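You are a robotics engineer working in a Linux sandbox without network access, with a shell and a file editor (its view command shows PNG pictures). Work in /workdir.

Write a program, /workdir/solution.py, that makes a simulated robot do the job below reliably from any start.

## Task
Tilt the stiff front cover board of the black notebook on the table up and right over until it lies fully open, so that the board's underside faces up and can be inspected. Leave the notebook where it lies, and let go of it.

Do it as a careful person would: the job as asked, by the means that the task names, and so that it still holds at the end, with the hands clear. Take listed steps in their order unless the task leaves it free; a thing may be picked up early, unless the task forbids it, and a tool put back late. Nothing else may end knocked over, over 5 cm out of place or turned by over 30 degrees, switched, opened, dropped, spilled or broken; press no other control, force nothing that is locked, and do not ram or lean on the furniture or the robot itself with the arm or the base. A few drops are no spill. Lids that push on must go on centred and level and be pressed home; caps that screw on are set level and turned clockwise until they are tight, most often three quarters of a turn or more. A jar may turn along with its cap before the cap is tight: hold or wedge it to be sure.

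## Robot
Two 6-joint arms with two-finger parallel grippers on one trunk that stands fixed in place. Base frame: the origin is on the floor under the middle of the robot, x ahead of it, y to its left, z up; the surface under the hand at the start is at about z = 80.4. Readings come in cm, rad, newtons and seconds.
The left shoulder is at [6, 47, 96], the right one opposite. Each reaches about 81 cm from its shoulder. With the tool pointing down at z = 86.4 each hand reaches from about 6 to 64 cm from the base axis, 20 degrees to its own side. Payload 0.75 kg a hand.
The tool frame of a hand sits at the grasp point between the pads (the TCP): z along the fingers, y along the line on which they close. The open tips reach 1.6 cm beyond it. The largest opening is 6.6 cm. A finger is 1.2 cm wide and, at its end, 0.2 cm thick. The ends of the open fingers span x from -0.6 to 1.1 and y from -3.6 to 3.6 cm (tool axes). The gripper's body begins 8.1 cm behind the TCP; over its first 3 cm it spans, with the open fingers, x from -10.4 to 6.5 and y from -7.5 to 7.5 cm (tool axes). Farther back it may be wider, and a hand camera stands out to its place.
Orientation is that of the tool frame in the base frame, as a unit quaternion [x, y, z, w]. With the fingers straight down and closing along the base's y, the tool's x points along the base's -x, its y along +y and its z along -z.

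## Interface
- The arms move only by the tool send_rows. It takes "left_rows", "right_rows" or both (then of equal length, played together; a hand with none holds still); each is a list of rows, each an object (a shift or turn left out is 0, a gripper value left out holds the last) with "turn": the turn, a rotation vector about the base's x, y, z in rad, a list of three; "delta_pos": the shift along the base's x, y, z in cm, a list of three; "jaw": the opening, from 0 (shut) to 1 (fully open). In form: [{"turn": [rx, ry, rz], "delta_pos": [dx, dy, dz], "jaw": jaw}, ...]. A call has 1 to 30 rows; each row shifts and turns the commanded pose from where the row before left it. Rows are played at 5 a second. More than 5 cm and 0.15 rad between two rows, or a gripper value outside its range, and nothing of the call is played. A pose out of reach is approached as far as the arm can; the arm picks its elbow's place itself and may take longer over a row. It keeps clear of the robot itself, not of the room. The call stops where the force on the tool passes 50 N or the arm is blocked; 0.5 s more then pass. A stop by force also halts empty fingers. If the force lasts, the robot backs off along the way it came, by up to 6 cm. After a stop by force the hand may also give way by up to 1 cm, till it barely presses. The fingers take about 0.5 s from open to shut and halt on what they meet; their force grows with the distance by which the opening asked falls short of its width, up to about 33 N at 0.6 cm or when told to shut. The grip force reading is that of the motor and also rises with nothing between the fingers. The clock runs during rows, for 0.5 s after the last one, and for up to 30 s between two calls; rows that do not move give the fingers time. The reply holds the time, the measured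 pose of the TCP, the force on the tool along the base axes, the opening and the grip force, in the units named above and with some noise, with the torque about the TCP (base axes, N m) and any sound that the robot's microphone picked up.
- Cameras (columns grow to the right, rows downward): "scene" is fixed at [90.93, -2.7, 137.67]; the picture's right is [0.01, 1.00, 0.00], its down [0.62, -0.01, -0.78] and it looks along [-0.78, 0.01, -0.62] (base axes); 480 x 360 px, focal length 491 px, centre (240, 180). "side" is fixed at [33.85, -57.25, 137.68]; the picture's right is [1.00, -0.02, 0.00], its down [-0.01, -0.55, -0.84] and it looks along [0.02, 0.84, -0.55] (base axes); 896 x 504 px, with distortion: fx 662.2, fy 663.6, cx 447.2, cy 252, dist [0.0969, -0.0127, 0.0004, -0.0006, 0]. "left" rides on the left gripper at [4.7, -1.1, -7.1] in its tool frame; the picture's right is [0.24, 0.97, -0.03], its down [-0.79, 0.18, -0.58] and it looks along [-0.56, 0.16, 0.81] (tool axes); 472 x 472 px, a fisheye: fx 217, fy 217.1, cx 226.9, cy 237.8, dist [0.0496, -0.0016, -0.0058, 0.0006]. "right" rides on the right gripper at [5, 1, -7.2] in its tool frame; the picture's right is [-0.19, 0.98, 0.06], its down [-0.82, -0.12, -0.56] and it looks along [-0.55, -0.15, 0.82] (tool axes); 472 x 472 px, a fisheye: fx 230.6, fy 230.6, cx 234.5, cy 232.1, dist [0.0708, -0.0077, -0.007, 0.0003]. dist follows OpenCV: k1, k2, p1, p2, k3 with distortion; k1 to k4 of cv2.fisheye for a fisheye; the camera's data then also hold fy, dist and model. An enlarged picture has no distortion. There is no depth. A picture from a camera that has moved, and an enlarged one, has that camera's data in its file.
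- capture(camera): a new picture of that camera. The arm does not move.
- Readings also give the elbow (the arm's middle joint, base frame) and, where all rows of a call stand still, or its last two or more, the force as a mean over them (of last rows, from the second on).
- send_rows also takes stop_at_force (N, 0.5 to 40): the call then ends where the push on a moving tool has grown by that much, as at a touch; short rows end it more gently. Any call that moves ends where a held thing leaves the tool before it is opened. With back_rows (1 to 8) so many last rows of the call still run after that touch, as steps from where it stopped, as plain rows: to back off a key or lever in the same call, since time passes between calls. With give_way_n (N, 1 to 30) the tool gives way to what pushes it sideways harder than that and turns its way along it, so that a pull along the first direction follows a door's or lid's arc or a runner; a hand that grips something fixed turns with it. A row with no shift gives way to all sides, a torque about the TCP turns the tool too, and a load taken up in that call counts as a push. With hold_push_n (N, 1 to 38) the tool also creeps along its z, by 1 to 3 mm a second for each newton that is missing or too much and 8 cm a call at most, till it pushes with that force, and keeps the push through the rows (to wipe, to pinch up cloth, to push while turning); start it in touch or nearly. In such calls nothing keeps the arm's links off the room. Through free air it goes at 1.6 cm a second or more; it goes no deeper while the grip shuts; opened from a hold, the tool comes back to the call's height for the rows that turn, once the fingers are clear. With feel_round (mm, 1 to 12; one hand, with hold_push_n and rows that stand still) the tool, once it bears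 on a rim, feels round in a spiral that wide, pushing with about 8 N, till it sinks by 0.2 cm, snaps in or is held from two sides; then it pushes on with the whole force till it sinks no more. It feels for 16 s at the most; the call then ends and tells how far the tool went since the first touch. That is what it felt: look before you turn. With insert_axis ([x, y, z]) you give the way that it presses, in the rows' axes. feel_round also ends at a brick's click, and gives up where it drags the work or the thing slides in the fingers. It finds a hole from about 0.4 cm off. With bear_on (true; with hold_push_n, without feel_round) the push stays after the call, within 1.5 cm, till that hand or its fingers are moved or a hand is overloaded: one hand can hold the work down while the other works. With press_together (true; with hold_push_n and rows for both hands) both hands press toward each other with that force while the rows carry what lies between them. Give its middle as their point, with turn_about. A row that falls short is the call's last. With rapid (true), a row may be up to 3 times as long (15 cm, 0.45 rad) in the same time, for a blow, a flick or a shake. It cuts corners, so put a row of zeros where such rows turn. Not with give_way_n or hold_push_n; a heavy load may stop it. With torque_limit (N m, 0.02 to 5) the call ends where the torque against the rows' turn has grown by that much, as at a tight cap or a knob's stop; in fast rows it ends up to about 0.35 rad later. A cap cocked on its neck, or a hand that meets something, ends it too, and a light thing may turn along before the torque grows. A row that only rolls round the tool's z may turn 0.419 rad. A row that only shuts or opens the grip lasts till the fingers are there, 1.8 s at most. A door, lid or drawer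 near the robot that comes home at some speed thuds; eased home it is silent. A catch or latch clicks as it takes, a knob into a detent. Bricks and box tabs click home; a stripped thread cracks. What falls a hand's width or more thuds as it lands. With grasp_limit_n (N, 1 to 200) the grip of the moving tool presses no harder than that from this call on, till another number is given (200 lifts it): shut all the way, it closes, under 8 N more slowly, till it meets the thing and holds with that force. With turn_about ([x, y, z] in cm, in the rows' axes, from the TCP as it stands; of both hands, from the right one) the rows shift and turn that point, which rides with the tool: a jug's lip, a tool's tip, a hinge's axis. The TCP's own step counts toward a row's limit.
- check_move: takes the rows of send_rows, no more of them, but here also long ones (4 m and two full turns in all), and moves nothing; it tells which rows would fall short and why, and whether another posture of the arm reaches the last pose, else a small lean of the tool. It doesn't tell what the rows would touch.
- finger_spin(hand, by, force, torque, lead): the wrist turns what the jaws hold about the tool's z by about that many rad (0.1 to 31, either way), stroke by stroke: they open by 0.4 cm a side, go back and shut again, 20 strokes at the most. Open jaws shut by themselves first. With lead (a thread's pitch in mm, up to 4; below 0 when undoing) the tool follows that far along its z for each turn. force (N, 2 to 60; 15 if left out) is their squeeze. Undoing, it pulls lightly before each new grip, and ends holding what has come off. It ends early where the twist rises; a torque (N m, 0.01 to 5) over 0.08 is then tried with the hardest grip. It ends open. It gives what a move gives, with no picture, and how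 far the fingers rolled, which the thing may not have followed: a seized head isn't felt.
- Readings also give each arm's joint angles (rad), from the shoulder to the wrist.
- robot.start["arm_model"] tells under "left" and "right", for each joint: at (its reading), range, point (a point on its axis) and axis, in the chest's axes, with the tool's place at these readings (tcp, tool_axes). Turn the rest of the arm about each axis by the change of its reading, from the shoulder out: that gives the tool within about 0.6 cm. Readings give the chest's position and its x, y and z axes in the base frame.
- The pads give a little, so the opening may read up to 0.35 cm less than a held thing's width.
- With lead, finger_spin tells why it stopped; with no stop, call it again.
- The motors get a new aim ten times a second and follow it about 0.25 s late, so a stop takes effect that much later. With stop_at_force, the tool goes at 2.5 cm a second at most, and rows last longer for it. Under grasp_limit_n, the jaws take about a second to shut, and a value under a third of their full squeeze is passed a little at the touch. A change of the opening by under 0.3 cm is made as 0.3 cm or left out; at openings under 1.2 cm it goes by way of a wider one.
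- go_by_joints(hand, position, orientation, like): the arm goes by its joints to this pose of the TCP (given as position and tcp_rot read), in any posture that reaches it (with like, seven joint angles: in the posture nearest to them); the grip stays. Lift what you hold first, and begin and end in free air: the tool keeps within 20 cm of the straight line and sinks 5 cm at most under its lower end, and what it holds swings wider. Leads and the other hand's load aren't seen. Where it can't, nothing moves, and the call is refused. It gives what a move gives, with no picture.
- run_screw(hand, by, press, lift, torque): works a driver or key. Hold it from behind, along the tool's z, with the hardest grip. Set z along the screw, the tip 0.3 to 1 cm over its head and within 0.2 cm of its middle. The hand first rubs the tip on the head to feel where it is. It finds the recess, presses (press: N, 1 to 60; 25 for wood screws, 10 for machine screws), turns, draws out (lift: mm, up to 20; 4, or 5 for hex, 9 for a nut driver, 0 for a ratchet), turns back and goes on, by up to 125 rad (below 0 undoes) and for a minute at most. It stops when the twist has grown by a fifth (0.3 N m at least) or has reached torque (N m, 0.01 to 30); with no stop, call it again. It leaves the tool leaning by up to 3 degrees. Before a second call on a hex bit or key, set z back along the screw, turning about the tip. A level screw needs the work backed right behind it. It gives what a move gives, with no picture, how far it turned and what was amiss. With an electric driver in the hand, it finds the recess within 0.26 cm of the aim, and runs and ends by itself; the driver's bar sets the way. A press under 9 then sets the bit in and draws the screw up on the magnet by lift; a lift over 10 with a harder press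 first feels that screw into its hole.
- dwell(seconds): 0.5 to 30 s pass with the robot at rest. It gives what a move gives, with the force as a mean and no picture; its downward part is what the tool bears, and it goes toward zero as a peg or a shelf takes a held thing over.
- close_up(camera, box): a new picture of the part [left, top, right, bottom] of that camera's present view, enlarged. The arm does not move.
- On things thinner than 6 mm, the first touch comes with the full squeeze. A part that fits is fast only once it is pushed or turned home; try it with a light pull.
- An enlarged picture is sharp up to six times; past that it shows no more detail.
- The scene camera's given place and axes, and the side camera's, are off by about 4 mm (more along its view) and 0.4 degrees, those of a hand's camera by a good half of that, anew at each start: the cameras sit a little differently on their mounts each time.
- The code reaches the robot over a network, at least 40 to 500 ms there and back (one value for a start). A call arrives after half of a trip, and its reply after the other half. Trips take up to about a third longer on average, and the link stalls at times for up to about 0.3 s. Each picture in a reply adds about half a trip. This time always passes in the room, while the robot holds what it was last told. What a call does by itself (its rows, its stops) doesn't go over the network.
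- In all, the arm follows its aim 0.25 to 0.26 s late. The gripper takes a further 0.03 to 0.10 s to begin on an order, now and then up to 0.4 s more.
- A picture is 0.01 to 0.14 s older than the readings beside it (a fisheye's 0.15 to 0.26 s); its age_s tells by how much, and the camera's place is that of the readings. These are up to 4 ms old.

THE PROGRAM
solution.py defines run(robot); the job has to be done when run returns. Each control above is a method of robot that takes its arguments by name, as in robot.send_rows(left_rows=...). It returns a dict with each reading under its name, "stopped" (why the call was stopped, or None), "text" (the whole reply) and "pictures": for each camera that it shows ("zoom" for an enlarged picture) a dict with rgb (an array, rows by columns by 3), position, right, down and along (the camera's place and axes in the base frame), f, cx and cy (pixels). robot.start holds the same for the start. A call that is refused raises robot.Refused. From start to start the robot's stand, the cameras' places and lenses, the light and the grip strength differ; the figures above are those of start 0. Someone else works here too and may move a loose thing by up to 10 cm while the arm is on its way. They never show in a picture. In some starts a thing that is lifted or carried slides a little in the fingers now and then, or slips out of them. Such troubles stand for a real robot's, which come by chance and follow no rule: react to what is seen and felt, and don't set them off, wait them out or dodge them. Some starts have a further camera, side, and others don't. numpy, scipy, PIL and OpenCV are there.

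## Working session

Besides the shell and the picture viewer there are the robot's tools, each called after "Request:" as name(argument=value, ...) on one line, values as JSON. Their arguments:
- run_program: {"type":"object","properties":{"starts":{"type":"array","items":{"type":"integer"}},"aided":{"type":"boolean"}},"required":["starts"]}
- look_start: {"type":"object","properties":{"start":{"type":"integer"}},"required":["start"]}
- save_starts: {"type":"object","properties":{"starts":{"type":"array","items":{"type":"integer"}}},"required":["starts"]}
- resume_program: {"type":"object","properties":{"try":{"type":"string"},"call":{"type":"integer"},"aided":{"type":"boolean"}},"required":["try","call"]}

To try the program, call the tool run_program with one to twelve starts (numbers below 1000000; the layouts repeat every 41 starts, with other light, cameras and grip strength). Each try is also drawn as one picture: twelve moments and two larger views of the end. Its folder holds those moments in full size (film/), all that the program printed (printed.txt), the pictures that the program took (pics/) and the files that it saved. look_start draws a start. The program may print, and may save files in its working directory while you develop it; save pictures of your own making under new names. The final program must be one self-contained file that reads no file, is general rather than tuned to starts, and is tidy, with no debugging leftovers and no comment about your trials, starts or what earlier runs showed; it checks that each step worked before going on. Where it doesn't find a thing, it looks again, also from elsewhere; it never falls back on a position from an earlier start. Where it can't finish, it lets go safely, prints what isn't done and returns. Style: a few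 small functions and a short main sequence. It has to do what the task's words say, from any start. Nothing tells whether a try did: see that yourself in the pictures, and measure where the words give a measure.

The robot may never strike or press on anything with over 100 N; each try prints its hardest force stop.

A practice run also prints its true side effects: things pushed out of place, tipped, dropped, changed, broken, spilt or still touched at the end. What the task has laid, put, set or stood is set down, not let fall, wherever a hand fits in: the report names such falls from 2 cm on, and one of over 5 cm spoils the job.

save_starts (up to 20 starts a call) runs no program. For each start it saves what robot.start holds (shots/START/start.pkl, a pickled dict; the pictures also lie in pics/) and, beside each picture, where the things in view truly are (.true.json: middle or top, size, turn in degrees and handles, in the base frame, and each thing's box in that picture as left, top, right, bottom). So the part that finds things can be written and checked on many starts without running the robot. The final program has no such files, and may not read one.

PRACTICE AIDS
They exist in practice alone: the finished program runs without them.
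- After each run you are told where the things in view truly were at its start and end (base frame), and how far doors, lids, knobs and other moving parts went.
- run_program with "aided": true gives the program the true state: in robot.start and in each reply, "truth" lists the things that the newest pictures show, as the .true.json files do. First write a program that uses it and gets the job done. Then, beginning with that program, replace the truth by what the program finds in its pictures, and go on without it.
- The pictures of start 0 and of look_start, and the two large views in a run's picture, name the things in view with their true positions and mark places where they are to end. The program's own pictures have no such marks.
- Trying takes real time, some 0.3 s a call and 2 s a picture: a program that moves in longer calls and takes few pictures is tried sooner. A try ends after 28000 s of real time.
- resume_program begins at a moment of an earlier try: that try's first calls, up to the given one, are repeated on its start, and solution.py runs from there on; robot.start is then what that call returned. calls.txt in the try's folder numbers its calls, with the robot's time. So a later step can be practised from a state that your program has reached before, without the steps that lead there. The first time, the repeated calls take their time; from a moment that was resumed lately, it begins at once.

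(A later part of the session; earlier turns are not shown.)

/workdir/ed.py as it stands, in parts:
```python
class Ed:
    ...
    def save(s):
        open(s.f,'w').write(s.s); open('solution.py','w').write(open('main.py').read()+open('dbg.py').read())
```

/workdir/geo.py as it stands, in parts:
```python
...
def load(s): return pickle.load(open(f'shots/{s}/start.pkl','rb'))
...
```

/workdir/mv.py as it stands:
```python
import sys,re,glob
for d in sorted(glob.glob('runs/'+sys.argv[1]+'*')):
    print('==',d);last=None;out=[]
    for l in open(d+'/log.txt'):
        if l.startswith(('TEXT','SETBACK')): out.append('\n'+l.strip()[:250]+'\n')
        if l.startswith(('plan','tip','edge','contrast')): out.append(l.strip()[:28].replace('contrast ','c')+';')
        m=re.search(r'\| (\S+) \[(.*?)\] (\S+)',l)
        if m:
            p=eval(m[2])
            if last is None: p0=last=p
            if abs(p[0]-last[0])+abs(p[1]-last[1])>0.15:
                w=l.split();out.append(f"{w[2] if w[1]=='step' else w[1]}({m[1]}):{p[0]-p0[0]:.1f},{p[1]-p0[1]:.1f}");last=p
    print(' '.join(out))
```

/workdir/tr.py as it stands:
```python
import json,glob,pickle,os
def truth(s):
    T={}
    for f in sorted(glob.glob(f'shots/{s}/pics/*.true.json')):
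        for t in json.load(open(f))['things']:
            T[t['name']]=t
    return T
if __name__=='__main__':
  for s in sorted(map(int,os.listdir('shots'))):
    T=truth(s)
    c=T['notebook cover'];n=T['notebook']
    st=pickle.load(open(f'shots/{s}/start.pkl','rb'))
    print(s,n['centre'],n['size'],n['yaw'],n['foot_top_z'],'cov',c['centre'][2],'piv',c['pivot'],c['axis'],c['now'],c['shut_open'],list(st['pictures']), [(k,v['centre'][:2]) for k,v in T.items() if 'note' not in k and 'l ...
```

```bash
cd /workdir && sed -n 310,366p main.py; python mv.py 018; python mv.py 019; python mv.py 020
```

```text
def misfit(book, eye, rays):
    """The angle by which each ray passes outside each of the closed book's four sides."""
    faces = [book.corners(height) - eye for height in (0.0, book.height)]
    return np.minimum(*[rays @ unit(np.cross(face, np.roll(face, -1, 0))).T for face in faces])


def fit(outlines, guess, slack=(50, 50, 50, 1, 1.5, 0.05)):
    """Fit the book and the cameras' errors to (view, rays) pairs.

    Gives the book and, for each view, its true turn and its rays' misfit in pixels.
    """
    def errors(x):
        for (view, rays), error in zip(outlines, x[6:].reshape(-1, 6)):
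            shift, tilt = (0.7, 0.05) if view.arm else (0.4, 0.007)
            skew = turn(tilt * error[3:])
            eye = view.pivot + shift * error[:3] + skew @ (view.eye - view.pivot)
            yield skew, misfit(Book(*x[:6]), eye, rays @ skew.T) * view.focal[0]

    def residuals(x, soft):
        off = np.concatenate([pixels.max(1) for _, pixels in errors(x)])
        return np.r_[0.5 * np.sign(off) * np.sqrt(np.log1p((off / soft)**2)), x[6:], (x[:6] - guess.values) / slack]

    x = np.r_[guess.values, np.zeros(6 * len(outlines))]
    for soft in (30.0, 5.0, 1.0):
        x = least_squares(residuals, x, args=(soft,), max_nfev=20, x_scale="jac").x
    return Book(*x[:6]), list(errors(x))


def sight(view):
    """The closed notebook as one picture shows it, (book, rays to its outline), or None."""
    found = []
    for edge in dark_outlines(view):
        rays = view.rays(edge[np.linspace(0, len(edge) - 1, 160).astype(int)])
        if rays[:, 2].max() > -0.08:
            continue
        centre, size, angle = cv2.minAreaRect(np.float32(rays[:, :2] / -rays[:, 2:]))
        yaw = np.radians((angle + 90 * (size[0] < size[1])) % 180 - 90)
        foot = view.eye + np.r_[centre, -1] * A5_WIDTH * (1 + A5_SHAPE) / sum(size)
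        if min(size) < 0.45 * max(size) or not (15 < foot[0] < 85 and 45 < foot[2] < 105):
            continue
        book, [(_, pixels)] = fit([(view, rays)], Book(*foot, yaw, A5_WIDTH, A5_SHAPE))
        on = np.abs(pixels.max(1)) < 1.5
        corners = view.project(book.corners())
        sides = np.abs(corners - np.roll(corners, -1, 0)).max(1)
        seen = np.bincount(pixels.argmax(1)[on], minlength=4) * len(edge) / len(rays) / sides
        if on.mean() > 0.7 and seen.min() > 0.15 and seen.mean() > 0.5 and abs(book.values[5] - A5_SHAPE) < 0.15:
            found.append((on.mean() * seen.mean(), book, rays))
    return max(found, key=lambda f: f[0])[1:] if found else None


def triangulate(views):
    """The closed notebook that most views agree on, if two or more do."""
    sightings = [(view, *seen) for view in views if (seen := sight(view))]
    best, best_score = None, 1.0
    for scale in np.arange(0.7, 1.4, 0.01):
        feet = np.array([view.eye + scale * (book.foot - view.eye) for view, book, _ in sightings])
== runs/018_start166

SETBACK the closed notebook is not to be seen

== runs/018_start34
plan left 1 0.25 0 [0.7  0.7; tip [ 0.08 -0.09  0.26]; edge -0.06; deg2(1.5):0.0,-0.2 deg6(4.5):0.0,-0.4 deg14(12.0):0.0,-0.6 deg32(30.3):0.1,-0.7 c48 4.33; deg56(54.7):0.2,-0.8 deg144(148.1):0.1,-1.0 c160 4.52; deg166(170.1):0.2,-1.1 shift(177.4):0.2,-1.3 deg166(177.3):-0.1,-1.1 c180 2.95; c180 0.0; c180 0.0;
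== runs/018_start37
plan left 1 0.3 0 [0.7  0.72; tip [ 0.11 -0.1   0.03]; edge -0.04; deg0(-0.0):0.0,-0.2 deg4(3.3):0.2,-0.6 c48 0.82; 
SETBACK the cover did not come along with the fingers
 plan left 1 0.31 0 [0.7  0.7; tip [ 0.08 -0.07  0.1 ]; edge -0.02; deg4(2.7):0.4,-1.0 deg8(6.9):0.5,-1.1 c48 0.85; 
SETBACK the cover did not come along with the fingers
 plan left 1 0.31 0 [0.7  0.7; tip [ 0.07 -0.06  0.06]; edge -0.02; bes-0.35,0.7(-0.0):0.5,-1.6 c48 0.76; 
SETBACK the cover did not come along with the fingers
 plan left 1 0.31 0 [0.7  0.7; tip [ 0.13 -0.12  0.11]; edge -0.04; bes-0.35,0.7(-0.0):0.5,-2.1 c48 0.76; 
SETBACK the cover did not come along with the fingers
 plan left 1 0.32 0 [0.7  0.7; tip [ 0.09 -0.09  0.1 ]; edge -0.04; bes-0.35,0.7(-0.0):0.5,-2.4 deg0(-0.0):0.5,-2.6 deg6(4.9):0.6,-2.7 c48 0.8; 
SETBACK the cover did not come along with the fingers

== runs/018_start39
plan right -1 0.26 0 [0.7  0; tip [-0.17 -0.19  0.09]; edge -0.5; c48 4.39; c160 2.68; shift(175.6):0.0,0.2 c180 4.07; c180 0.0; c180 1.0;
== runs/018_start42
plan right -1 0.31 0 [0.7  0; tip [ 0.12  0.13 -0.29]; edge -0.4; c48 3.97; deg136(135.8):-0.2,0.1 deg144(145.1):-0.2,0.3 c160 3.35; shift(176.4):-0.2,0.5 c180 4.78; c180 2.93; c180 4.23;
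== runs/018_start43

SETBACK neither hand has a free way to turn the cover

== runs/018_start48
plan left 1 0.35 0 [0.7  0.7; tip [ 0.15 -0.16 -0.46]; edge -0.04; deg2(1.3):0.1,-0.3 deg10(9.2):0.1,-0.5 deg20(20.1):0.2,-0.6 deg44(41.0):0.3,-0.7 c48 4.33; deg56(52.0):0.4,-0.8 deg136(123.8):0.5,-0.9 deg144(147.4):0.2,-1.0 deg152(156.0):0.1,-1.2 c160 5.02; shift(177.6):0.2,-1.4 shift(177.7):0.2,-1.6 shift(179.1):0.1,-1.5 c180 4.42; c180 3.24; c180 4.3;
== runs/018_start54
plan left 1 0.31 0 [0.7  0.7; tip [-0.16  0.16  0.17]; edge -0.02; deg4(2.2):0.1,-0.2 deg12(12.7):0.1,-0.4 c48 5.26; deg144(152.4):0.1,-0.6 c160 4.82; shift(175.7):0.2,-0.7 shift(175.1):0.1,-0.8 deg166(175.1):0.0,-0.7 c180 3.3; c180 2.74; c180 2.38;
== runs/019_start37

== runs/019_start43

== runs/020_start37
plan left 1 0.37 0 [0.7  0.7; tip [ 0.12 -0.12  0.01]; edge -0.04; deg28(28.9):0.1,-0.5 c48 5.65; deg144(141.1):0.0,-0.6 deg152(153.0):-0.2,-1.0 c160 4.93; deg166(174.6):-0.6,-1.2 deg166(180.0):-0.5,-1.1 c180 3.99; c180 2.67; c180 0.99; c180 3.75;
== runs/020_start43
plan left 1 1.29 0 [0.56 0.5; tip [ 0.06 -0.06 -0.17]; edge -0.04; bes-0.3,0.7(-0.0):0.0,-0.3 c48 1.12; 
SETBACK the cover did not come along with the fingers
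 plan left 1 1.24 0 [0.55 0.5; 
TEXT None ['left hand out of reach, approached as far as the arm can: row 1 (row 1: joint 2 at its end (1 is at the shoulder); short by 0.4 cm and 0.0 rad)', "left joints allow a turn about the tool's z of: [2.269, -3.84]"]
 tip [ 0.03 -0.03 -0.21]; edge -0.04; deg28(22.4):0.4,-2.6 deg32(28.0):0.5,-2.8 deg36(30.1):0.7,-3.0 deg40(35.4):0.8,-3.1 deg48(41.7):0.9,-3.2 c48 3.77; deg56(45.7):1.3,-3.6 deg64(46.6):1.8,-3.9 deg72(-0.0):1.9,-4.0 c160 0.63; 
SETBACK the cover did not come along with the fingers
 c180 0.65; c180 0.0; c180 0.0; c180 0.6; plan left 1 1.38 0 [0.56 0.5; 
TEXT None ['left hand out of reach, approached as far as the arm can: row 1 (row 1: joint 2 at its end (1 is at the shoulder); short by 0.4 cm and 0.0 rad)', "left joints allow a turn about the tool's z of: [2.269, -3.665]"]
 tip [ 0.11 -0.12 -0.17]; edge -0.02; bes-0.05,0.7(-0.0):1.8,-4.1 bes-0.3,0.7(-0.0):1.8,-4.3 deg28(28.5):2.0,-5.7 deg32(29.7):2.1,-6.3 deg36(30.4):2.2,-6.6 deg40(33.5):2.5,-6.7 deg44(38.5):2.4,-6.8 deg48(38.2):2.7,-7.1 c48 3.75; deg56(40.1):3.1,-7.6 deg64(44.1):3.6,-7.9 deg72(44.4):4.0,-8.1 deg80(-0.0):4.1,-8.3 c160 1.33; 
SETBACK the cover did not come along with the fingers
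 c180 0.66; c180 0.0; c180 0.69; c180 0.6; plan left 1 1.91 0 [0.72 0.7; 
TEXT None ['left hand out of reach, approached as far as the arm can: row 1 (row 1: joint 2 at its end (1 is at the shoulder); short by 0.4 cm and 0.0 rad)', "left joints allow a turn about the tool's z of: [2.269, -3.665]"]
 tip [-0.02  0.02 -0.04]; edge 0.0; bes-0.3,0.7(-0.0):4.0,-8.6 deg28(23.5):4.1,-10.1 deg32(29.9):4.1,-10.3 deg36(33.5):4.2,-10.6 deg40(37.9):4.3,-10.7 deg48(40.2):4.7,-11.4 c48 5.02; deg56(42.2):5.2,-12.2 deg64(48.0):5.6,-12.3 c160 1.23; 
SETBACK the cover did not come along with the fingers
 c180 0.71; c180 0.0; c180 0.98; c180 0.58; plan left 1 2.22 0 [0.72 0.7; 
SETBACK the hand's camera does not show the notebook
```

```bash
cd /workdir && cut -c1-260 runs/020_start43/log.txt | head -120
```

```text
tri [40.19 67.01 76.94  0.01 15.72  1.38]
found [40.19 67.01 76.94  0.01 15.72  1.38]
6.4 travel left [ 32.    30.   108.99] err [-0.04  0.1   0.02] [ 0.58 -0.16  1.65  0.    1.65  0.57] | -0.0 [48.4, 67.5, 77.6] None
11.9 travel right [ 32.   -30.   108.99] err [0.58 0.66 0.47] [ 0.58 -0.12  1.6   0.01  1.68  0.58] | -0.0 [48.4, 67.5, 77.6] None
cand left 1 1.29 0.0
cand left -1 0.17 0.179
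check left hand would fall short: row 2 (row 2: joint 5 at its end (1 is at the shoulder); short by 1.1 cm and 0.017 rad; another posture of the arm reaches the last pose)
check every row is in reach
plan left 1 1.29 0 [0.56 0.57 0.57 0.56 0.54 0.53 0.52 0.52 0.49 0.47 0.46 0.46 0.46]
27.8 travel left [39.56 80.8  92.62] err [ 0.1  -0.23 -0.17] [-1.05  1.04  0.69  0.85  2.16 -0.58] | -0.0 [48.4, 67.5, 77.6] -179.0
tri [40.6  67.7  77.44  0.01 15.61  1.36]
aim [40.495, 67.684, 77.508, 0.012, 15.716, 1.375] [0.95, 0.54, -1.35]
33.0 step bes2.5,4.0 err [-0.09 -0.03  0.32] gap 6.6 F [-12.  -21.6   5.3] | -0.0 [48.4, 67.5, 77.6] -179.0 J [-1.056, 1.164, 0.681, 0.819, 2.082, -0.696] lag [0, 6, -20, -12, -4, -17]
aim [40.575, 67.855, 77.346, 0.012, 15.716, 1.372] [1.44, 0.67, -1.66]
36.0 step bes2,1.2 err [-0.1   0.11  0.14] gap 6.6 F [0.6 1.7 3.8] | -0.0 [48.4, 67.5, 77.6] -179.0 J [-1.056, 1.203, 0.709, 0.799, 2.025, -0.749] lag [4, 14, -28, -7, 7, -6]
37.1 shift [39.8  80.65 81.93] gap 6.6 F [ -5.5 -10.2   5.8] | -0.0 [48.4, 67.5, 77.6] -179.0
38.2 shift [39.78 80.62 81.48] gap 6.6 F [-4.5 -7.7  6.2] | -0.0 [48.4, 67.5, 77.6] -179.0
39.5 shift [39.75 80.55 81.16] gap 6.6 F [-10.1 -18.5   7.2] | -0.0 [48.4, 67.5, 77.6] -179.0
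40.6 shift [39.75 80.57 81.04] gap 6.6 F [ -5.6 -10.7   6.9] | -0.0 [48.4, 67.5, 77.6] -179.0
41.7 shift [39.7  80.6  80.98] gap 6.48 F [ 7.6 15.7  6.5] | -0.0 [48.4, 67.5, 77.6] -179.0
aim [40.667, 67.914, 77.236, 0.012, 15.716, 1.371] [1.63, 0.56, -1.77]
tip [ 0.06 -0.06 -0.17]
43.5 shift [39.71 80.61 80.98] gap 6.48 F [-1.3 -0.1  7. ] | -0.0 [48.4, 67.5, 77.6] -179.0
44.6 shift [39.74 80.65 81.07] gap 6.6 F [-11.2 -21.8   6.3] | -0.0 [48.4, 67.5, 77.6] -179.0
45.7 shift [39.74 80.66 81.07] gap 6.6 F [ -5.8 -10.9   2.2] | -0.0 [48.4, 67.5, 77.6] -179.0
46.8 shift [39.73 80.65 81.06] gap 6.6 F [ 6.4 11.3 -3.2] | -0.0 [48.4, 67.5, 77.6] -179.0
47.9 shift [39.64 80.57 81.1 ] gap 6.6 F [ 6.8 13.4 -4.8] | -0.0 [48.4, 67.5, 77.6] -179.0
49.0 shift [39.59 80.51 81.13] gap 6.6 F [ 2.3  3.8 -4.3] | -0.0 [48.4, 67.5, 77.6] -179.0
50.0 shift [39.54 80.45 81.21] gap 6.6 F [ 2.4  3.9 -6.2] | -0.0 [48.4, 67.5, 77.6] -179.0
51.1 shift [39.54 80.4  81.31] gap 6.6 F [ 3.1  5.7 -9.4] | -0.0 [48.4, 67.5, 77.6] -179.0
53.2 step bes1.2,0.7 err [-0.63  0.59 -0.53] gap 6.52 F [ 8.9 25.6  0.1] | -0.0 [48.4, 67.5, 77.6] -179.0 J [-1.059, 1.22, 0.733, 0.798, 2.011, -0.759] lag [21, -21, 6, -10, -12, -17]
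54.7 step bes1.2,0.7 err [-0.1  -0.12 -0.5 ] gap 6.6 F [11.9 27.5 -5.7] | -0.0 [48.4, 67.5, 77.6] -179.0 J [-1.042, 1.196, 0.773, 0.785, 1.984, -0.777] lag [19, -28, -11, -1, 0, -6]
56.2 step bes1.2,0.7 err [-0.28 -0.06 -0.46] gap 6.6 F [10.8 18.8 -9.3] | -0.0 [48.4, 67.5, 77.6] -179.0 J [-1.047, 1.19, 0.785, 0.787, 1.981, -0.785] lag [3, -28, -40, 6, 15, 10]
57.8 step bes1.2,0.7 err [ 0.37 -0.44 -0.06] gap 6.6 F [-1.4 -2.6 -6.6] | -0.0 [48.4, 67.5, 77.6] -179.0 J [-1.033, 1.19, 0.775, 0.799, 1.988, -0.766] lag [10, -27, -46, 1, 17, 8]
59.0 step bes1.2,0.7 err [0.01 0.1  0.1 ] gap 6.6 F [-1.  -2.5 -5.6] | -0.0 [48.4, 67.5, 77.6] -179.0 J [-1.044, 1.19, 0.763, 0.794, 1.993, -0.766] lag [1, -29, -33, -5, 11, -2]
aim [40.71, 67.913, 77.24, 0.013, 15.716, 1.37] [1.6, 0.58, -1.84]
edge -0.04
61.4 step bes0.7,0.7 err [ 0.37 -0.16 -0.34] gap 6.6 F [14.9 24.7 -8.9] | -0.0 [48.4, 67.5, 77.6] -179.0 J [-0.998, 1.134, 0.833, 0.688, 1.934, -0.857] lag [7, -41, -12, -9, 0, -9]
62.7 step bes0.7,0.7 err [ 0.06 -0.03 -0.13] gap 6.6 F [15.4 22.4 -9.9] | -0.0 [48.4, 67.5, 77.6] -179.0 J [-1.004, 1.126, 0.841, 0.682, 1.936, -0.864] lag [0, -37, -18, -7, 16, -5]
64.6 step bes0.45,0.7 err [ 0.01  0.02 -0.  ] gap 6.6 F [2.8 2.8 3.7] | -0.0 [48.4, 67.5, 77.6] -179.0 J [-1.014, 1.136, 0.843, 0.721, 1.95, -0.831] lag [1, 2, -7, -1, 7, -2]
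66.3 step bes0.2,0.7 err [ 0.17  0.07 -0.02] gap 6.6 F [12.7 20.6 -7.5] | -0.0 [48.4, 67.5, 77.6] -179.0 J [-1.023, 1.136, 0.862, 0.759, 1.939, -0.812] lag [0, -42, 5, -5, -3, -10]
67.6 step bes-0.05,0.7 err [-0.09  0.01 -0.13] gap 6.6 F [ 14.   23.7 -10.2] | -0.0 [48.4, 67.5, 77.6] -179.0 J [-1.035, 1.133, 0.895, 0.789, 1.932, -0.805] lag [3, -43, -6, -2, 1, -2]
69.1 step bes-0.3,0.7 err [-0.17 -0.12  0.07] gap 6.6 F [ 6.5 11.3 -2.8] | -0.0 [48.4, 67.2, 77.6] -179.0 J [-1.042, 1.131, 0.916, 0.822, 1.937, -0.791] lag [2, -15, -10, 0, 6, 3]
80.6 step deg28 err [-0.06 -0.23  0.06] gap 6.6 F [ 11.   21.1 -11.6] | -0.0 [48.4, 67.2, 77.6] -179.0 J [-1.087, 1.117, 1.025, 1.168, 1.925, -0.223] lag [1, -29, -31, 3, 8, 10]
82.3 step deg32 err [ 0.17 -0.16  0.12] gap 6.6 F [-2.2 -4.4 -1.3] | -0.0 [48.4, 67.2, 77.6] -179.0 J [-1.066, 1.117, 0.981, 1.15, 1.923, -0.131] lag [5, -9, -38, 2, 12, 9]
83.7 step deg36 err [ 0.03 -0.17 -0.06] gap 6.6 F [-4.4 -4.9 -0.2] | -0.0 [48.4, 67.2, 77.6] -179.0 J [-1.054, 1.119, 0.962, 1.141, 1.92, -0.049] lag [5, -6, -44, 3, 15, 15]
85.2 step deg40 err [0.14 0.14 0.38] gap 6.6 F [ -8.5 -15.9   2.9] | -0.0 [48.4, 67.2, 77.6] -179.0 J [-1.04, 1.119, 0.909, 1.129, 1.923, 0.056] lag [5, -3, -30, 3, 14, 3]
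86.7 step deg44 err [-0.01 -0.09 -0.18] gap 6.6 F [ -6.8 -10.2   1.6] | -0.0 [48.4, 67.2, 77.6] -179.0 J [-1.026, 1.121, 0.906, 1.112, 1.908, 0.127] lag [6, 7, -58, 5, 19, 18]
88.5 step deg48 err [0.24 0.32 0.65] gap 6.32 F [-12.2 -19.1   4.9] | -0.0 [48.4, 67.2, 77.6] -179.0 J [-1.009, 1.122, 0.845, 1.096, 1.913, 0.218] lag [5, 10, -33, 3, 16, 7]
contrast 48 1.12
SETBACK the cover did not come along with the fingers
90.6 step deg46 err [ 0.05 -0.05  0.12] gap 6.32 F [1.2 0.9 3.9] | -0.0 [48.4, 67.2, 77.6] -179.0 J [-1.016, 1.122, 0.878, 1.105, 1.915, 0.173] lag [0, 11, -19, 6, 17, -7]
92.9 step deg38 err [-0.04 -0.06  0.16] gap 6.6 F [12.3 20.1 -9.5] | -0.0 [48.4, 67.2, 77.6] -179.0 J [-1.051, 1.114, 0.951, 1.14, 1.92, -0.007] lag [1, -27, -32, 4, 21, 3]
95.2 step deg30 err [ 0.08 -0.02  0.02] gap 6.6 F [2.5 1.5 3.4] | -0.0 [48.4, 67.2, 77.6] -179.0 J [-1.079, 1.126, 0.99, 1.166, 1.927, -0.171] lag [-1, 10, -22, 5, 18, -4]
96.9 step deg22 err [0.14 0.15 0.24] gap 6.6 F [ -8.3 -18.2   6.1] | -0.0 [48.4, 67.2, 77.6] -179.0 J [-1.084, 1.14, 0.956, 1.115, 1.957, -0.332] lag [0, 11, -35, -1, 18, -4]
99.1 step deg14 err [-0.02  0.04 -0.07] gap 6.6 F [ 2.7  5.6 -9. ] | -0.0 [48.4, 67.2, 77.6] -179.0 J [-1.08, 1.14, 0.956, 1.03, 1.955, -0.501] lag [7, -42, -14, -9, 2, -7]
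101.0 step deg6 err [0.04 0.09 0.58] gap 6.6 F [ -5.8 -11.2   2.1] | -0.0 [48.4, 67.2, 77.6] -179.0 J [-1.059, 1.141, 0.902, 0.923, 1.974, -0.644] lag [6, -9, -20, -6, 8, -11]
102.9 step deg6 err [0.11 0.07 0.63] gap 6.6 F [-11.6 -22.    6.5] | -0.0 [48.4, 67.2, 77.6] -179.0 J [-1.066, 1.152, 0.85, 0.937, 1.997, -0.614] lag [1, 7, -34, -2, 16, 4]
104.7 step deg6 err [-0.12  0.01  0.31] gap 6.6 F [-12.  -22.3   6.4] | -0.0 [48.4, 67.2, 77.6] -179.0 J [-1.075, 1.18, 0.799, 0.939, 2.018, -0.599] lag [4, 14, -49, 0, 20, 12]
106.4 step deg6 err [0.05 0.09 0.24] gap 6.6 F [-12.  -24.3   6.5] | -0.0 [48.4, 67.2, 77.6] -179.0 J [-1.079, 1.22, 0.716, 0.948, 2.042, -0.564] lag [1, 2, -21, -3, 8, 0]
108.2 step deg6 err [0.07 0.16 0.06] gap 6.6 F [-11.7 -22.9   7.1] | -0.0 [48.4, 67.2, 77.6] -179.0 J [-1.091, 1.227, 0.688, 0.946, 2.019, -0.555] lag [2, 0, -15, -5, 0, -1]
109.9 step deg6 err [-0.03 -0.11 -0.22] gap 6.6 F [-10.5 -19.8   4.9] | -0.0 [48.4, 67.2, 77.6] -179.0 J [-1.101, 1.227, 0.677, 0.948, 2.004, -0.545] lag [1, 0, -31, 2, 5, 4]
111.6 step deg6 err [-0.04 -0.05 -0.26] gap 6.6 F [ -9.7 -19.9   2.4] | -0.0 [48.4, 67.2, 77.6] -179.0 J [-1.096, 1.234, 0.565, 1.004, 2.114, -0.435] lag [7, 0, -36, 4, 19, 3]
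120.4 travel left [ 32.    30.   108.99] err [ 0.59 -0.31 -0.46] [ 0.57 -0.12  1.63  0.01  1.66  0.58] | -0.0 [48.4, 67.2, 77.6] None
tri [40.21 66.74 77.    0.02 15.7   1.38]
found [40.21 66.74 77.    0.02 15.7   1.38]
126.9 travel left [ 32.    30.   108.99] err [ 0.32 -0.27 -0.55] [ 0.58 -0.13  1.64  0.01  1.65  0.58] | -0.0 [48.4, 67.2, 77.6] None
130.8 travel right [ 32.   -30.   108.99] err [0.23 0.39 0.52] [ 0.58 -0.14  1.61  0.02  1.68  0.58] | -0.0 [48.4, 67.2, 77.6] None
cand left 1 1.24 0.0
cand left -1 0.17 0.174
check left hand would fall short: row 2 (row 2: joint 5 at its end (1 is at the shoulder); short by 1.1 cm and 0.017 rad; another posture of the arm reaches the last pose)
check every row is in reach
plan left 1 1.24 0 [0.55 0.57 0.57 0.56 0.54 0.53 0.52 0.52 0.49 0.47 0.46 0.46 0.46]
146.5 travel left [39.55 80.53 92.67] err [ 0.02 -0.37 -0.44] [-1.04  1.03  0.7   0.83  2.17 -0.6 ] | -0.0 [48.4, 67.2, 77.6] -179.0
tri [40.6  67.42 77.41  0.01 15.6   1.36]
aim [40.504, 67.359, 77.497, 0.015, 15.699, 1.377] [0.87, 0.57, -1.45]
151.7 step bes2.5,4.0 err [-0.03  0.09  0.34] gap 6.6 F [-11.6 -21.2   4.7] | -0.0 [48.4, 67.2, 77.6] -179.0 J [-1.051, 1.168, 0.674, 0.815, 2.093, -0.703] lag [-1, 5, -25, -3, -1, -7]
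aim [40.587, 67.557, 77.337, 0.016, 15.699, 1.374] [1.36, 0.59, -1.65]
154.7 step bes2,1.2 err [-0.18  0.18 -0.03] gap 6.6 F [ -6.9 -11.8   5.2] | -0.0 [48.4, 67.2, 77.6] -179.0 J [-1.052, 1.22, 0.686, 0.801, 2.049, -0.742] lag [6, -1, -11, -6, -1, -8]
155.8 shift [39.82 80.42 81.88] gap 6.6 F [ -8.6 -13.8   5.6] | -0.0 [48.4, 67.2, 77.6] -179.0
156.9 shift [39.84 80.44 81.73] gap 6.6 F [-0.5  0.7  4.2] | -0.0 [48.4, 67.2, 77.6] -179.0
157.9 shift [39.81 80.41 81.45] gap 6.6 F [1.  4.6 3.3] | -0.0 [48.4, 67.2, 77.6] -179.0
159.1 shift [39.77 80.37 81.18] gap 6.6 F [1.5 3.9 4.9] | -0.0 [48.4, 67.2, 77.6] -179.0
TEXT None ['left hand out of reach, approached as far as the arm can: row 1 (row 1: joint 2 at its end (1 is at the shoulder); short by 0.4 cm and 0.0 rad)', "left joints allow a turn about the tool's z of: [2.269, -3.84]"]
160.2 shift [39.76 80.35 81.15] gap 6.6 F [1.1 5.3 4.4] | -0.0 [48.4, 67.2, 77.6] -179.0
161.2 shift [39.73 80.29 81.03] gap 6.56 F [0.2 2.3 5.1] | -0.0 [48.4, 67.2, 77.6] -179.0
aim [40.67, 67.604, 77.278, 0.016, 15.699, 1.373] [1.58, 0.57, -1.79]
tip [ 0.03 -0.03 -0.21]
163.0 shift [39.73 80.29 81.03] gap 6.56 F [ 6.4 12.5  2.3] | -0.0 [48.4, 67.2, 77.6] -179.0
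164.1 shift [39.73 80.3  81.04] gap 6.56 F [-2.5 -3.2  4.1] | -0.0 [48.4, 67.2, 77.6] -179.0
165.2 shift [39.64 80.28 81.04] gap 6.56 F [15.8 27.5 -3.1] | -0.0 [48.4, 67.2, 77.6] -179.0
166.3 shift [39.54 80.18 81.03] gap 6.56 F [14.  27.2 -5.8] | -0.0 [48.4, 67.2, 77.6] -179.0
167.4 shift [39.53 80.16 81.03] gap 6.56 F [13.1 24.8 -7.3] | -0.0 [48.4, 67.2, 77.6] -179.0
168.5 shift [39.5  79.96 81.02] gap 6.6 F [ 13.8  25.8 -10.9] | -0.0 [48.4, 67.2, 77.6] -179.0
169.6 shift [39.44 79.92 81.18] gap 6.6 F [ 12.   20.8 -10.7] | -0.0 [48.4, 67.2, 77.6] -179.0
170.7 shift [39.43 79.93 81.48] gap 6.6 F [ 13.8  24.5 -11. ] | -0.0 [48.4, 67.2, 77.6] -179.0
172.6 step bes1.2,0.7 err [-0.84  0.   -0.59] gap 6.56 F [ 9.3 28.2 -4.5] | -0.0 [48.4, 67.2, 77.6] -179.0 J [-1.052, 1.187, 0.806, 0.782, 1.995, -0.777] lag [21, -7, -42, 0, 2, -9]
174.1 step bes1.2,0.7 err [ 0.56 -0.77 -0.33] gap 6.6 F [-3.8 -4.8 -4.5] | -0.0 [48.4, 67.2, 77.6] -179.0 J [-1.021, 1.185, 0.796, 0.792, 1.984, -0.789] lag [5, -5, -57, 3, 13, 1]
175.6 step bes1.2,0.7 err [-0.02 -0.24 -0.23] gap 6.6 F [-1.9 -4.8 -4.8] | -0.0 [48.4, 67.2, 77.6] -179.0 J [-1.035, 1.185, 0.791, 0.785, 1.991, -0.785] lag [1, -7, -58, -3, 21, 8]
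176.9 step bes1.2,0.7 err [ 0.02 -0.05  0.04] gap 6.6 F [-3.3 -7.6 -3.4] | -0.0 [48.4, 67.2, 77.6] -179.0 J [-1.035, 1.185, 0.777, 0.784, 1.998, -0.778] lag [0, -10, -48, -2, 14, 4]
aim [40.715, 67.629, 77.277, 0.016, 15.699, 1.371] [1.54, 0.51, -1.8]
edge -0.04
179.3 step bes0.7,0.7 err [ 0.15 -0.43 -0.57] gap 6.6 F [14.5 24.1 -8.1] | -0.0 [48.4, 67.2, 77.6] -179.0 J [-0.99, 1.129, 0.857, 0.677, 1.941, -0.874] lag [7, -22, -33, -8, 9, -4]
180.8 step bes0.7,0.7 err [-0.   0.1 -0.2] gap 6.6 F [ 0.4 -2.8 -6.8] | -0.0 [48.4, 67.2, 77.6] -179.0 J [-0.997, 1.127, 0.84, 0.672, 1.95, -0.876] lag [1, -29, -35, -8, 10, -4]
182.1 step bes0.45,0.7 err [0.07 0.11 0.16] gap 6.6 F [15.4 24.4 -8.8] | -0.0 [48.4, 67.2, 77.6] -179.0 J [-1.007, 1.119, 0.866, 0.71, 1.943, -0.853] lag [1, -27, -27, 3, 8, 4]
183.9 step bes0.2,0.7 err [0.04 0.04 0.22] gap 6.6 F [4.3 7.7 0.4] | -0.0 [48.4, 67.2, 77.6] -179.0 J [-1.016, 1.117, 0.89, 0.747, 1.939, -0.836] lag [2, 11, -36, 0, 12, 8]
185.1 step bes-0.05,0.7 err [0.03 0.06 0.32] gap 6.6 F [-1.3 -2.3  3.1] | 0.1 [48.4, 67.2, 77.6] -179.0 J [-1.025, 1.117, 0.906, 0.778, 1.939, -0.813] lag [2, 21, -37, 3, 15, 5]
186.4 step bes-0.3,0.7 err [0.03 0.12 0.11] gap 6.6 F [0.5 1.2 4. ] | -0.0 [48.4, 67.1, 77.6] -179.0 J [-1.035, 1.127, 0.916, 0.813, 1.937, -0.796] lag [2, 21, -29, 3, 9, 4]
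197.2 step deg28 err [-0.08 -0.34 -0.67] gap 6.6 F [ 10.3  20.6 -11.8] | 22.4 [48.8, 64.9, 77.6] -180.0 J [-1.08, 1.131, 1.025, 1.161, 1.934, -0.222] lag [-1, -19, -37, 10, 10, 7]
198.9 step deg32 err [-0.1  -0.42 -0.34] gap 6.6 F [ 0.3  2.1 -7.8] | 28.0 [48.9, 64.7, 77.6] -180.0 J [-1.065, 1.114, 1.014, 1.145, 1.927, -0.136] lag [6, -17, -57, 7, 10, 9]
200.6 step deg36 err [-0.04 -0.29 -0.44] gap 6.6 F [-3.2 -4.3 -4.1] | 30.1 [49.1, 64.5, 77.6] 179.0 J [-1.051, 1.114, 0.993, 1.143, 1.916, -0.056] lag [6, 3, -71, 11, 20, 16]
202.1 step deg40 err [ 0.06 -0.13 -0.09] gap 6.6 F [-3.9 -6.4 -3.8] | 35.4 [49.2, 64.4, 77.6] 179.0 J [-1.035, 1.115, 0.948, 1.133, 1.92, 0.04] lag [6, 6, -71, 4, 26, 17]
203.6 step deg44 err [0.06 0.12 0.33] gap 6.6 F [ -7.4 -10.8  -0.6] | 40.8 [49.2, 64.5, 77.6] 179.0 J [-1.019, 1.115, 0.897, 1.114, 1.925, 0.136] lag [7, 11, -61, 4, 23, 11]
205.6 step deg48 err [0.14 0.05 0.04] gap 6.32 F [ 1.6  6.1 -1.6] | 41.7 [49.3, 64.3, 77.6] 178.0 J [-1.005, 1.117, 0.883, 1.093, 1.906, 0.208] lag [5, 11, -57, 6, 18, 12]
contrast 48 3.77
208.8 step deg56 err [-0.03  0.01  0.14] gap 5.32 F [ 1.8  4.8 -8.2] | 45.7 [49.7, 63.9, 77.6] 177.0 J [-0.979, 1.107, 0.859, 1.038, 1.883, 0.354] lag [5, -10, -65, 13, 20, 15]
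210.1 step deg64 err [-0.02 -0.02  0.05] gap 4.52 F [ 0.9  1.7 -7.7] | 46.6 [50.2, 63.6, 77.6] 175.0 J [-0.953, 1.093, 0.838, 0.976, 1.848, 0.492] lag [6, -10, -70, 8, 22, 18]
211.5 step deg72 err [0.18 0.02 0.1 ] gap 3.64 F [-0.1  1.8 -6.5] | -0.0 [50.3, 63.5, 77.6] 174.0 J [-0.922, 1.094, 0.775, 0.895, 1.834, 0.649] lag [3, -19, -48, 8, 13, 7]
213.1 step deg80 err [ 0.06 -0.21 -0.26] gap 2.8 F [ 4.2  6.6 -6.5] | -0.0 [50.3, 63.5, 77.6] 174.0 J [-0.89, 1.098, 0.731, 0.805, 1.822, 0.792] lag [1, -5, -66, 8, 22, 8]
214.6 step deg88 err [0.18 0.01 1.28] gap 2.8 F [-15.2 -15.7  -1. ] | -0.0 [50.3, 63.5, 77.6] 174.0 J [-0.855, 1.105, 0.613, 0.726, 1.848, 0.955] lag [0, 32, -84, 9, 33, 14]
```

```bash
cd /workdir && ls runs/020_start43 runs/020_start43/film shots/43 shots/43/pics; python t5.py 43 2; python -c "
from geo import load
import numpy as np
s=load(43); m=s['arm_model']['left']
for k,v in m.items(): print(k, np.round(v,3).tolist())
"
```

```text
runs/020_start43:
calls.txt
film
film.png
log.txt
pics
printed.txt
solution.py

runs/020_start43/film:
00_0s.png
01_27s.png
02_68s.png
03_106s.png
04_147s.png
05_193s.png
06_269s.png
07_372s.png
08_411s.png
09_471s.png
10_537s.png
11_585s.png

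shots/43:
pics
start.pkl

shots/43/pics:
000_left.json
000_left.png
000_left.true.json
000_right.json
000_right.png
000_right.true.json
000_scene.json
000_scene.png
000_scene.true.json
000_side.json
000_side.png
000_side.true.json
43 [40.4  67.4  76.4   0.01 15.9   1.36] l+1 1.4 0.000 | l-1 0.1 0.174 | r+1 597.6 0.000 | r-1 407.1 0.018 t 2.4
    0.0 rad 0.70 dip 24 slant 15 obl -24 twist 6 room 1.1 [-1.07  1.1   0.99  0.75  1.94 -0.87]
    14.333333333333334 rad 0.72 dip 15 slant 22 obl -9 twist 3 room 1.7 [-1.1   1.1   1.01  0.93  1.99 -0.57]
    28.666666666666668 rad 0.72 dip 8 slant 28 obl 6 twist -1 room 2.8 [-1.11  1.1   1.03  1.09  2.   -0.24]
    43.0 rad 0.70 dip 13 slant 24 obl 6 twist -1 room 4.3 [-1.04  1.1   0.91  1.07  1.99  0.09]
    57.333333333333336 rad 0.68 dip 22 slant 24 obl 7 twist -1 room 5.2 [-0.99  1.05  0.91  0.98  1.89  0.34]
    71.66666666666667 rad 0.63 dip 33 slant 22 obl 7 twist -1 room 6.6 [-0.93  1.04  0.83  0.84  1.82  0.6 ]
    86.0 rad 0.59 dip 44 slant 16 obl 9 twist -2 room 8.5 [-0.85  1.09  0.65  0.68  1.84  0.88]
    100.33333333333334 rad 0.55 dip 49 slant 14 obl 17 twist -7 room 8.9 [-0.82  1.1   0.62  0.61  1.8   1.12]
    114.66666666666667 rad 0.49 dip 40 slant 22 obl 32 twist -5 room 5.5 [-0.85  1.1   0.73  0.78  1.74  1.42]
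    129.0 rad 0.48 dip 30 slant 29 obl 40 twist 5 room 3.8 [-0.86  1.1   0.83  0.97  1.66  1.76]
    143.33333333333334 rad 0.46 dip 24 slant 35 obl 40 twist 15 room 3.8 [-0.86  1.1   0.9   1.09  1.59  2.08]
    157.66666666666669 rad 0.46 dip 29 slant 39 obl 41 twist 19 room 2.9 [-0.82  1.1   0.89  1.05  1.48  2.34]
    172.0 rad 0.46 dip 39 slant 40 obl 43 twist 22 room 2.6 [-0.78  1.1   0.87  0.92  1.37  2.61]
2 [40.4  67.4  76.4   0.01 15.9   1.36] l+1 1.4 0.013 | l-1 0.1 0.170 | r+1 598.4 0.000 | r-1 407.2 0.089 t 2.4
    0.0 rad 0.71 dip 24 slant 15 obl -24 twist 6 room 1.1 [-1.07  1.1   0.99  0.75  1.94 -0.87]
    14.333333333333334 rad 0.72 dip 15 slant 22 obl -9 twist 3 room 1.7 [-1.1   1.1   1.01  0.93  1.99 -0.57]
    28.666666666666668 rad 0.72 dip 8 slant 28 obl 6 twist -1 room 2.8 [-1.11  1.1   1.03  1.09  1.99 -0.24]
    43.0 rad 0.70 dip 13 slant 24 obl 6 twist -1 room 4.3 [-1.04  1.1   0.91  1.07  1.99  0.09]
    57.333333333333336 rad 0.68 dip 22 slant 24 obl 7 twist -1 room 5.2 [-0.99  1.05  0.91  0.98  1.89  0.34]
    71.66666666666667 rad 0.63 dip 33 slant 22 obl 7 twist -1 room 6.6 [-0.93  1.04  0.83  0.84  1.82  0.6 ]
    86.0 rad 0.59 dip 44 slant 16 obl 9 twist -2 room 8.5 [-0.85  1.09  0.64  0.68  1.84  0.88]
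    100.33333333333334 rad 0.55 dip 49 slant 14 obl 17 twist -7 room 8.9 [-0.82  1.1   0.62  0.61  1.8   1.12]
    114.66666666666667 rad 0.49 dip 40 slant 22 obl 32 twist -5 room 5.5 [-0.85  1.1   0.73  0.77  1.74  1.42]
    129.0 rad 0.48 dip 30 slant 29 obl 40 twist 5 room 3.8 [-0.86  1.1   0.84  0.97  1.66  1.76]
    143.33333333333334 rad 0.46 dip 24 slant 35 obl 40 twist 15 room 3.8 [-0.86  1.1   0.9   1.09  1.59  2.08]
    157.66666666666669 rad 0.46 dip 29 slant 39 obl 41 twist 19 room 2.9 [-0.82  1.1   0.89  1.05  1.48  2.34]
    172.0 rad 0.46 dip 39 slant 40 obl 43 twist 22 room 2.6 [-0.78  1.1   0.87  0.92  1.37  2.61]
at [0.407, -0.317, 0.0, 1.866, -0.001, 1.6, 0.405]
range [[-3.054, 3.054], [-1.815, 1.222], [0.0, 0.0], [0.035, 3.107], [-3.054, 3.054], [-1.833, 2.199], [-3.054, 3.054]]
point [[6.0, 47.0, -4.8], [6.0, 47.0, 0.0], [6.0, 47.0, 0.0], [2.61, 48.46, 30.36], [20.97, 40.55, 30.8], [30.16, 36.6, 31.02], [30.08, 36.63, 20.55]]
axis [[0.0, 0.0, -1.0], [0.396, 0.918, 0.0], [0.0, 0.0, 0.0], [0.396, 0.918, 0.0], [-0.918, 0.396, -0.022], [0.396, 0.918, 0.001], [0.007, -0.004, 1.0]]Traceback (most recent call last):
  File "<string>", line 5, in <module>
    for k,v in m.items(): print(k, np.round(v,3).tolist())
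                                   ~~~~~~~~^^^^^
    return _wrapfunc(a, 'round', decimals=decimals, out=out)
    return _wrapit(obj, method, *args, **kwds)
    result = getattr(arr, method)(*args, **kwds)
numpy._core._exceptions._UFuncOutputCastingError: Cannot cast ufunc 'multiply' output from dtype('float64') to dtype('bool') with casting rule 'same_kind'
```

```bash
cd /workdir && python -c "
from PIL import Image
import glob
fs=sorted(glob.glob('shots/43/pics/*.png'))
print(fs)
ims=[Image.open(f).convert('RGB') for f in fs]
W=sum(i.width for i in ims);H=max(i.height for i in ims)
m=Image.new('RGB',(W,H));x=0
for i in ims: m.paste(i,(x,0));x+=i.width
m.save('my/z.png')
"; cat shots/43/pics/*side*.true.json | head -60
```

```text
['shots/43/pics/000_left.png', 'shots/43/pics/000_right.png', 'shots/43/pics/000_scene.png', 'shots/43/pics/000_side.png']
{"time_s": 0.0, "things": [{"name": "notebook cover", "centre": [40.4, 67.4, 77.7], "moves": "turns", "axis": [-0.01, 1.0, 0.0], "pivot": [48.4, 67.5, 77.6], "now": -0.0, "shut_open": [0.0, 180.0], "box": [242, 308, 421, 449]}, {"name": "jewelry box lid", "centre": [56.4, 37.2, 83.0], "handles": [[48.6, 40.8, 83.0]], "moves": "turns", "axis": [0.42, 0.91, 0.0], "pivot": [63.2, 34.1, 82.3], "now": -0.0, "shut_open": [0.0, 102.0], "box": [440, 168, 603, 272]}, {"name": "jewelry box", "centre": [56.5, 37.2, 79.3], "size": [21.3, 14.6, 5.8], "yaw": 65.0, "tilt": 0, "foot_top_z": [76.4, 82.3], "box": [440, 246, 587, 298]}, {"name": "notebook", "centre": [40.4, 67.4, 77.0], "size": [15.9, 21.6, 1.1], "yaw": -179.0, "tilt": 0, "foot_top_z": [76.4, 77.5], "box": [250, 413, 422, 452]}]}
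```

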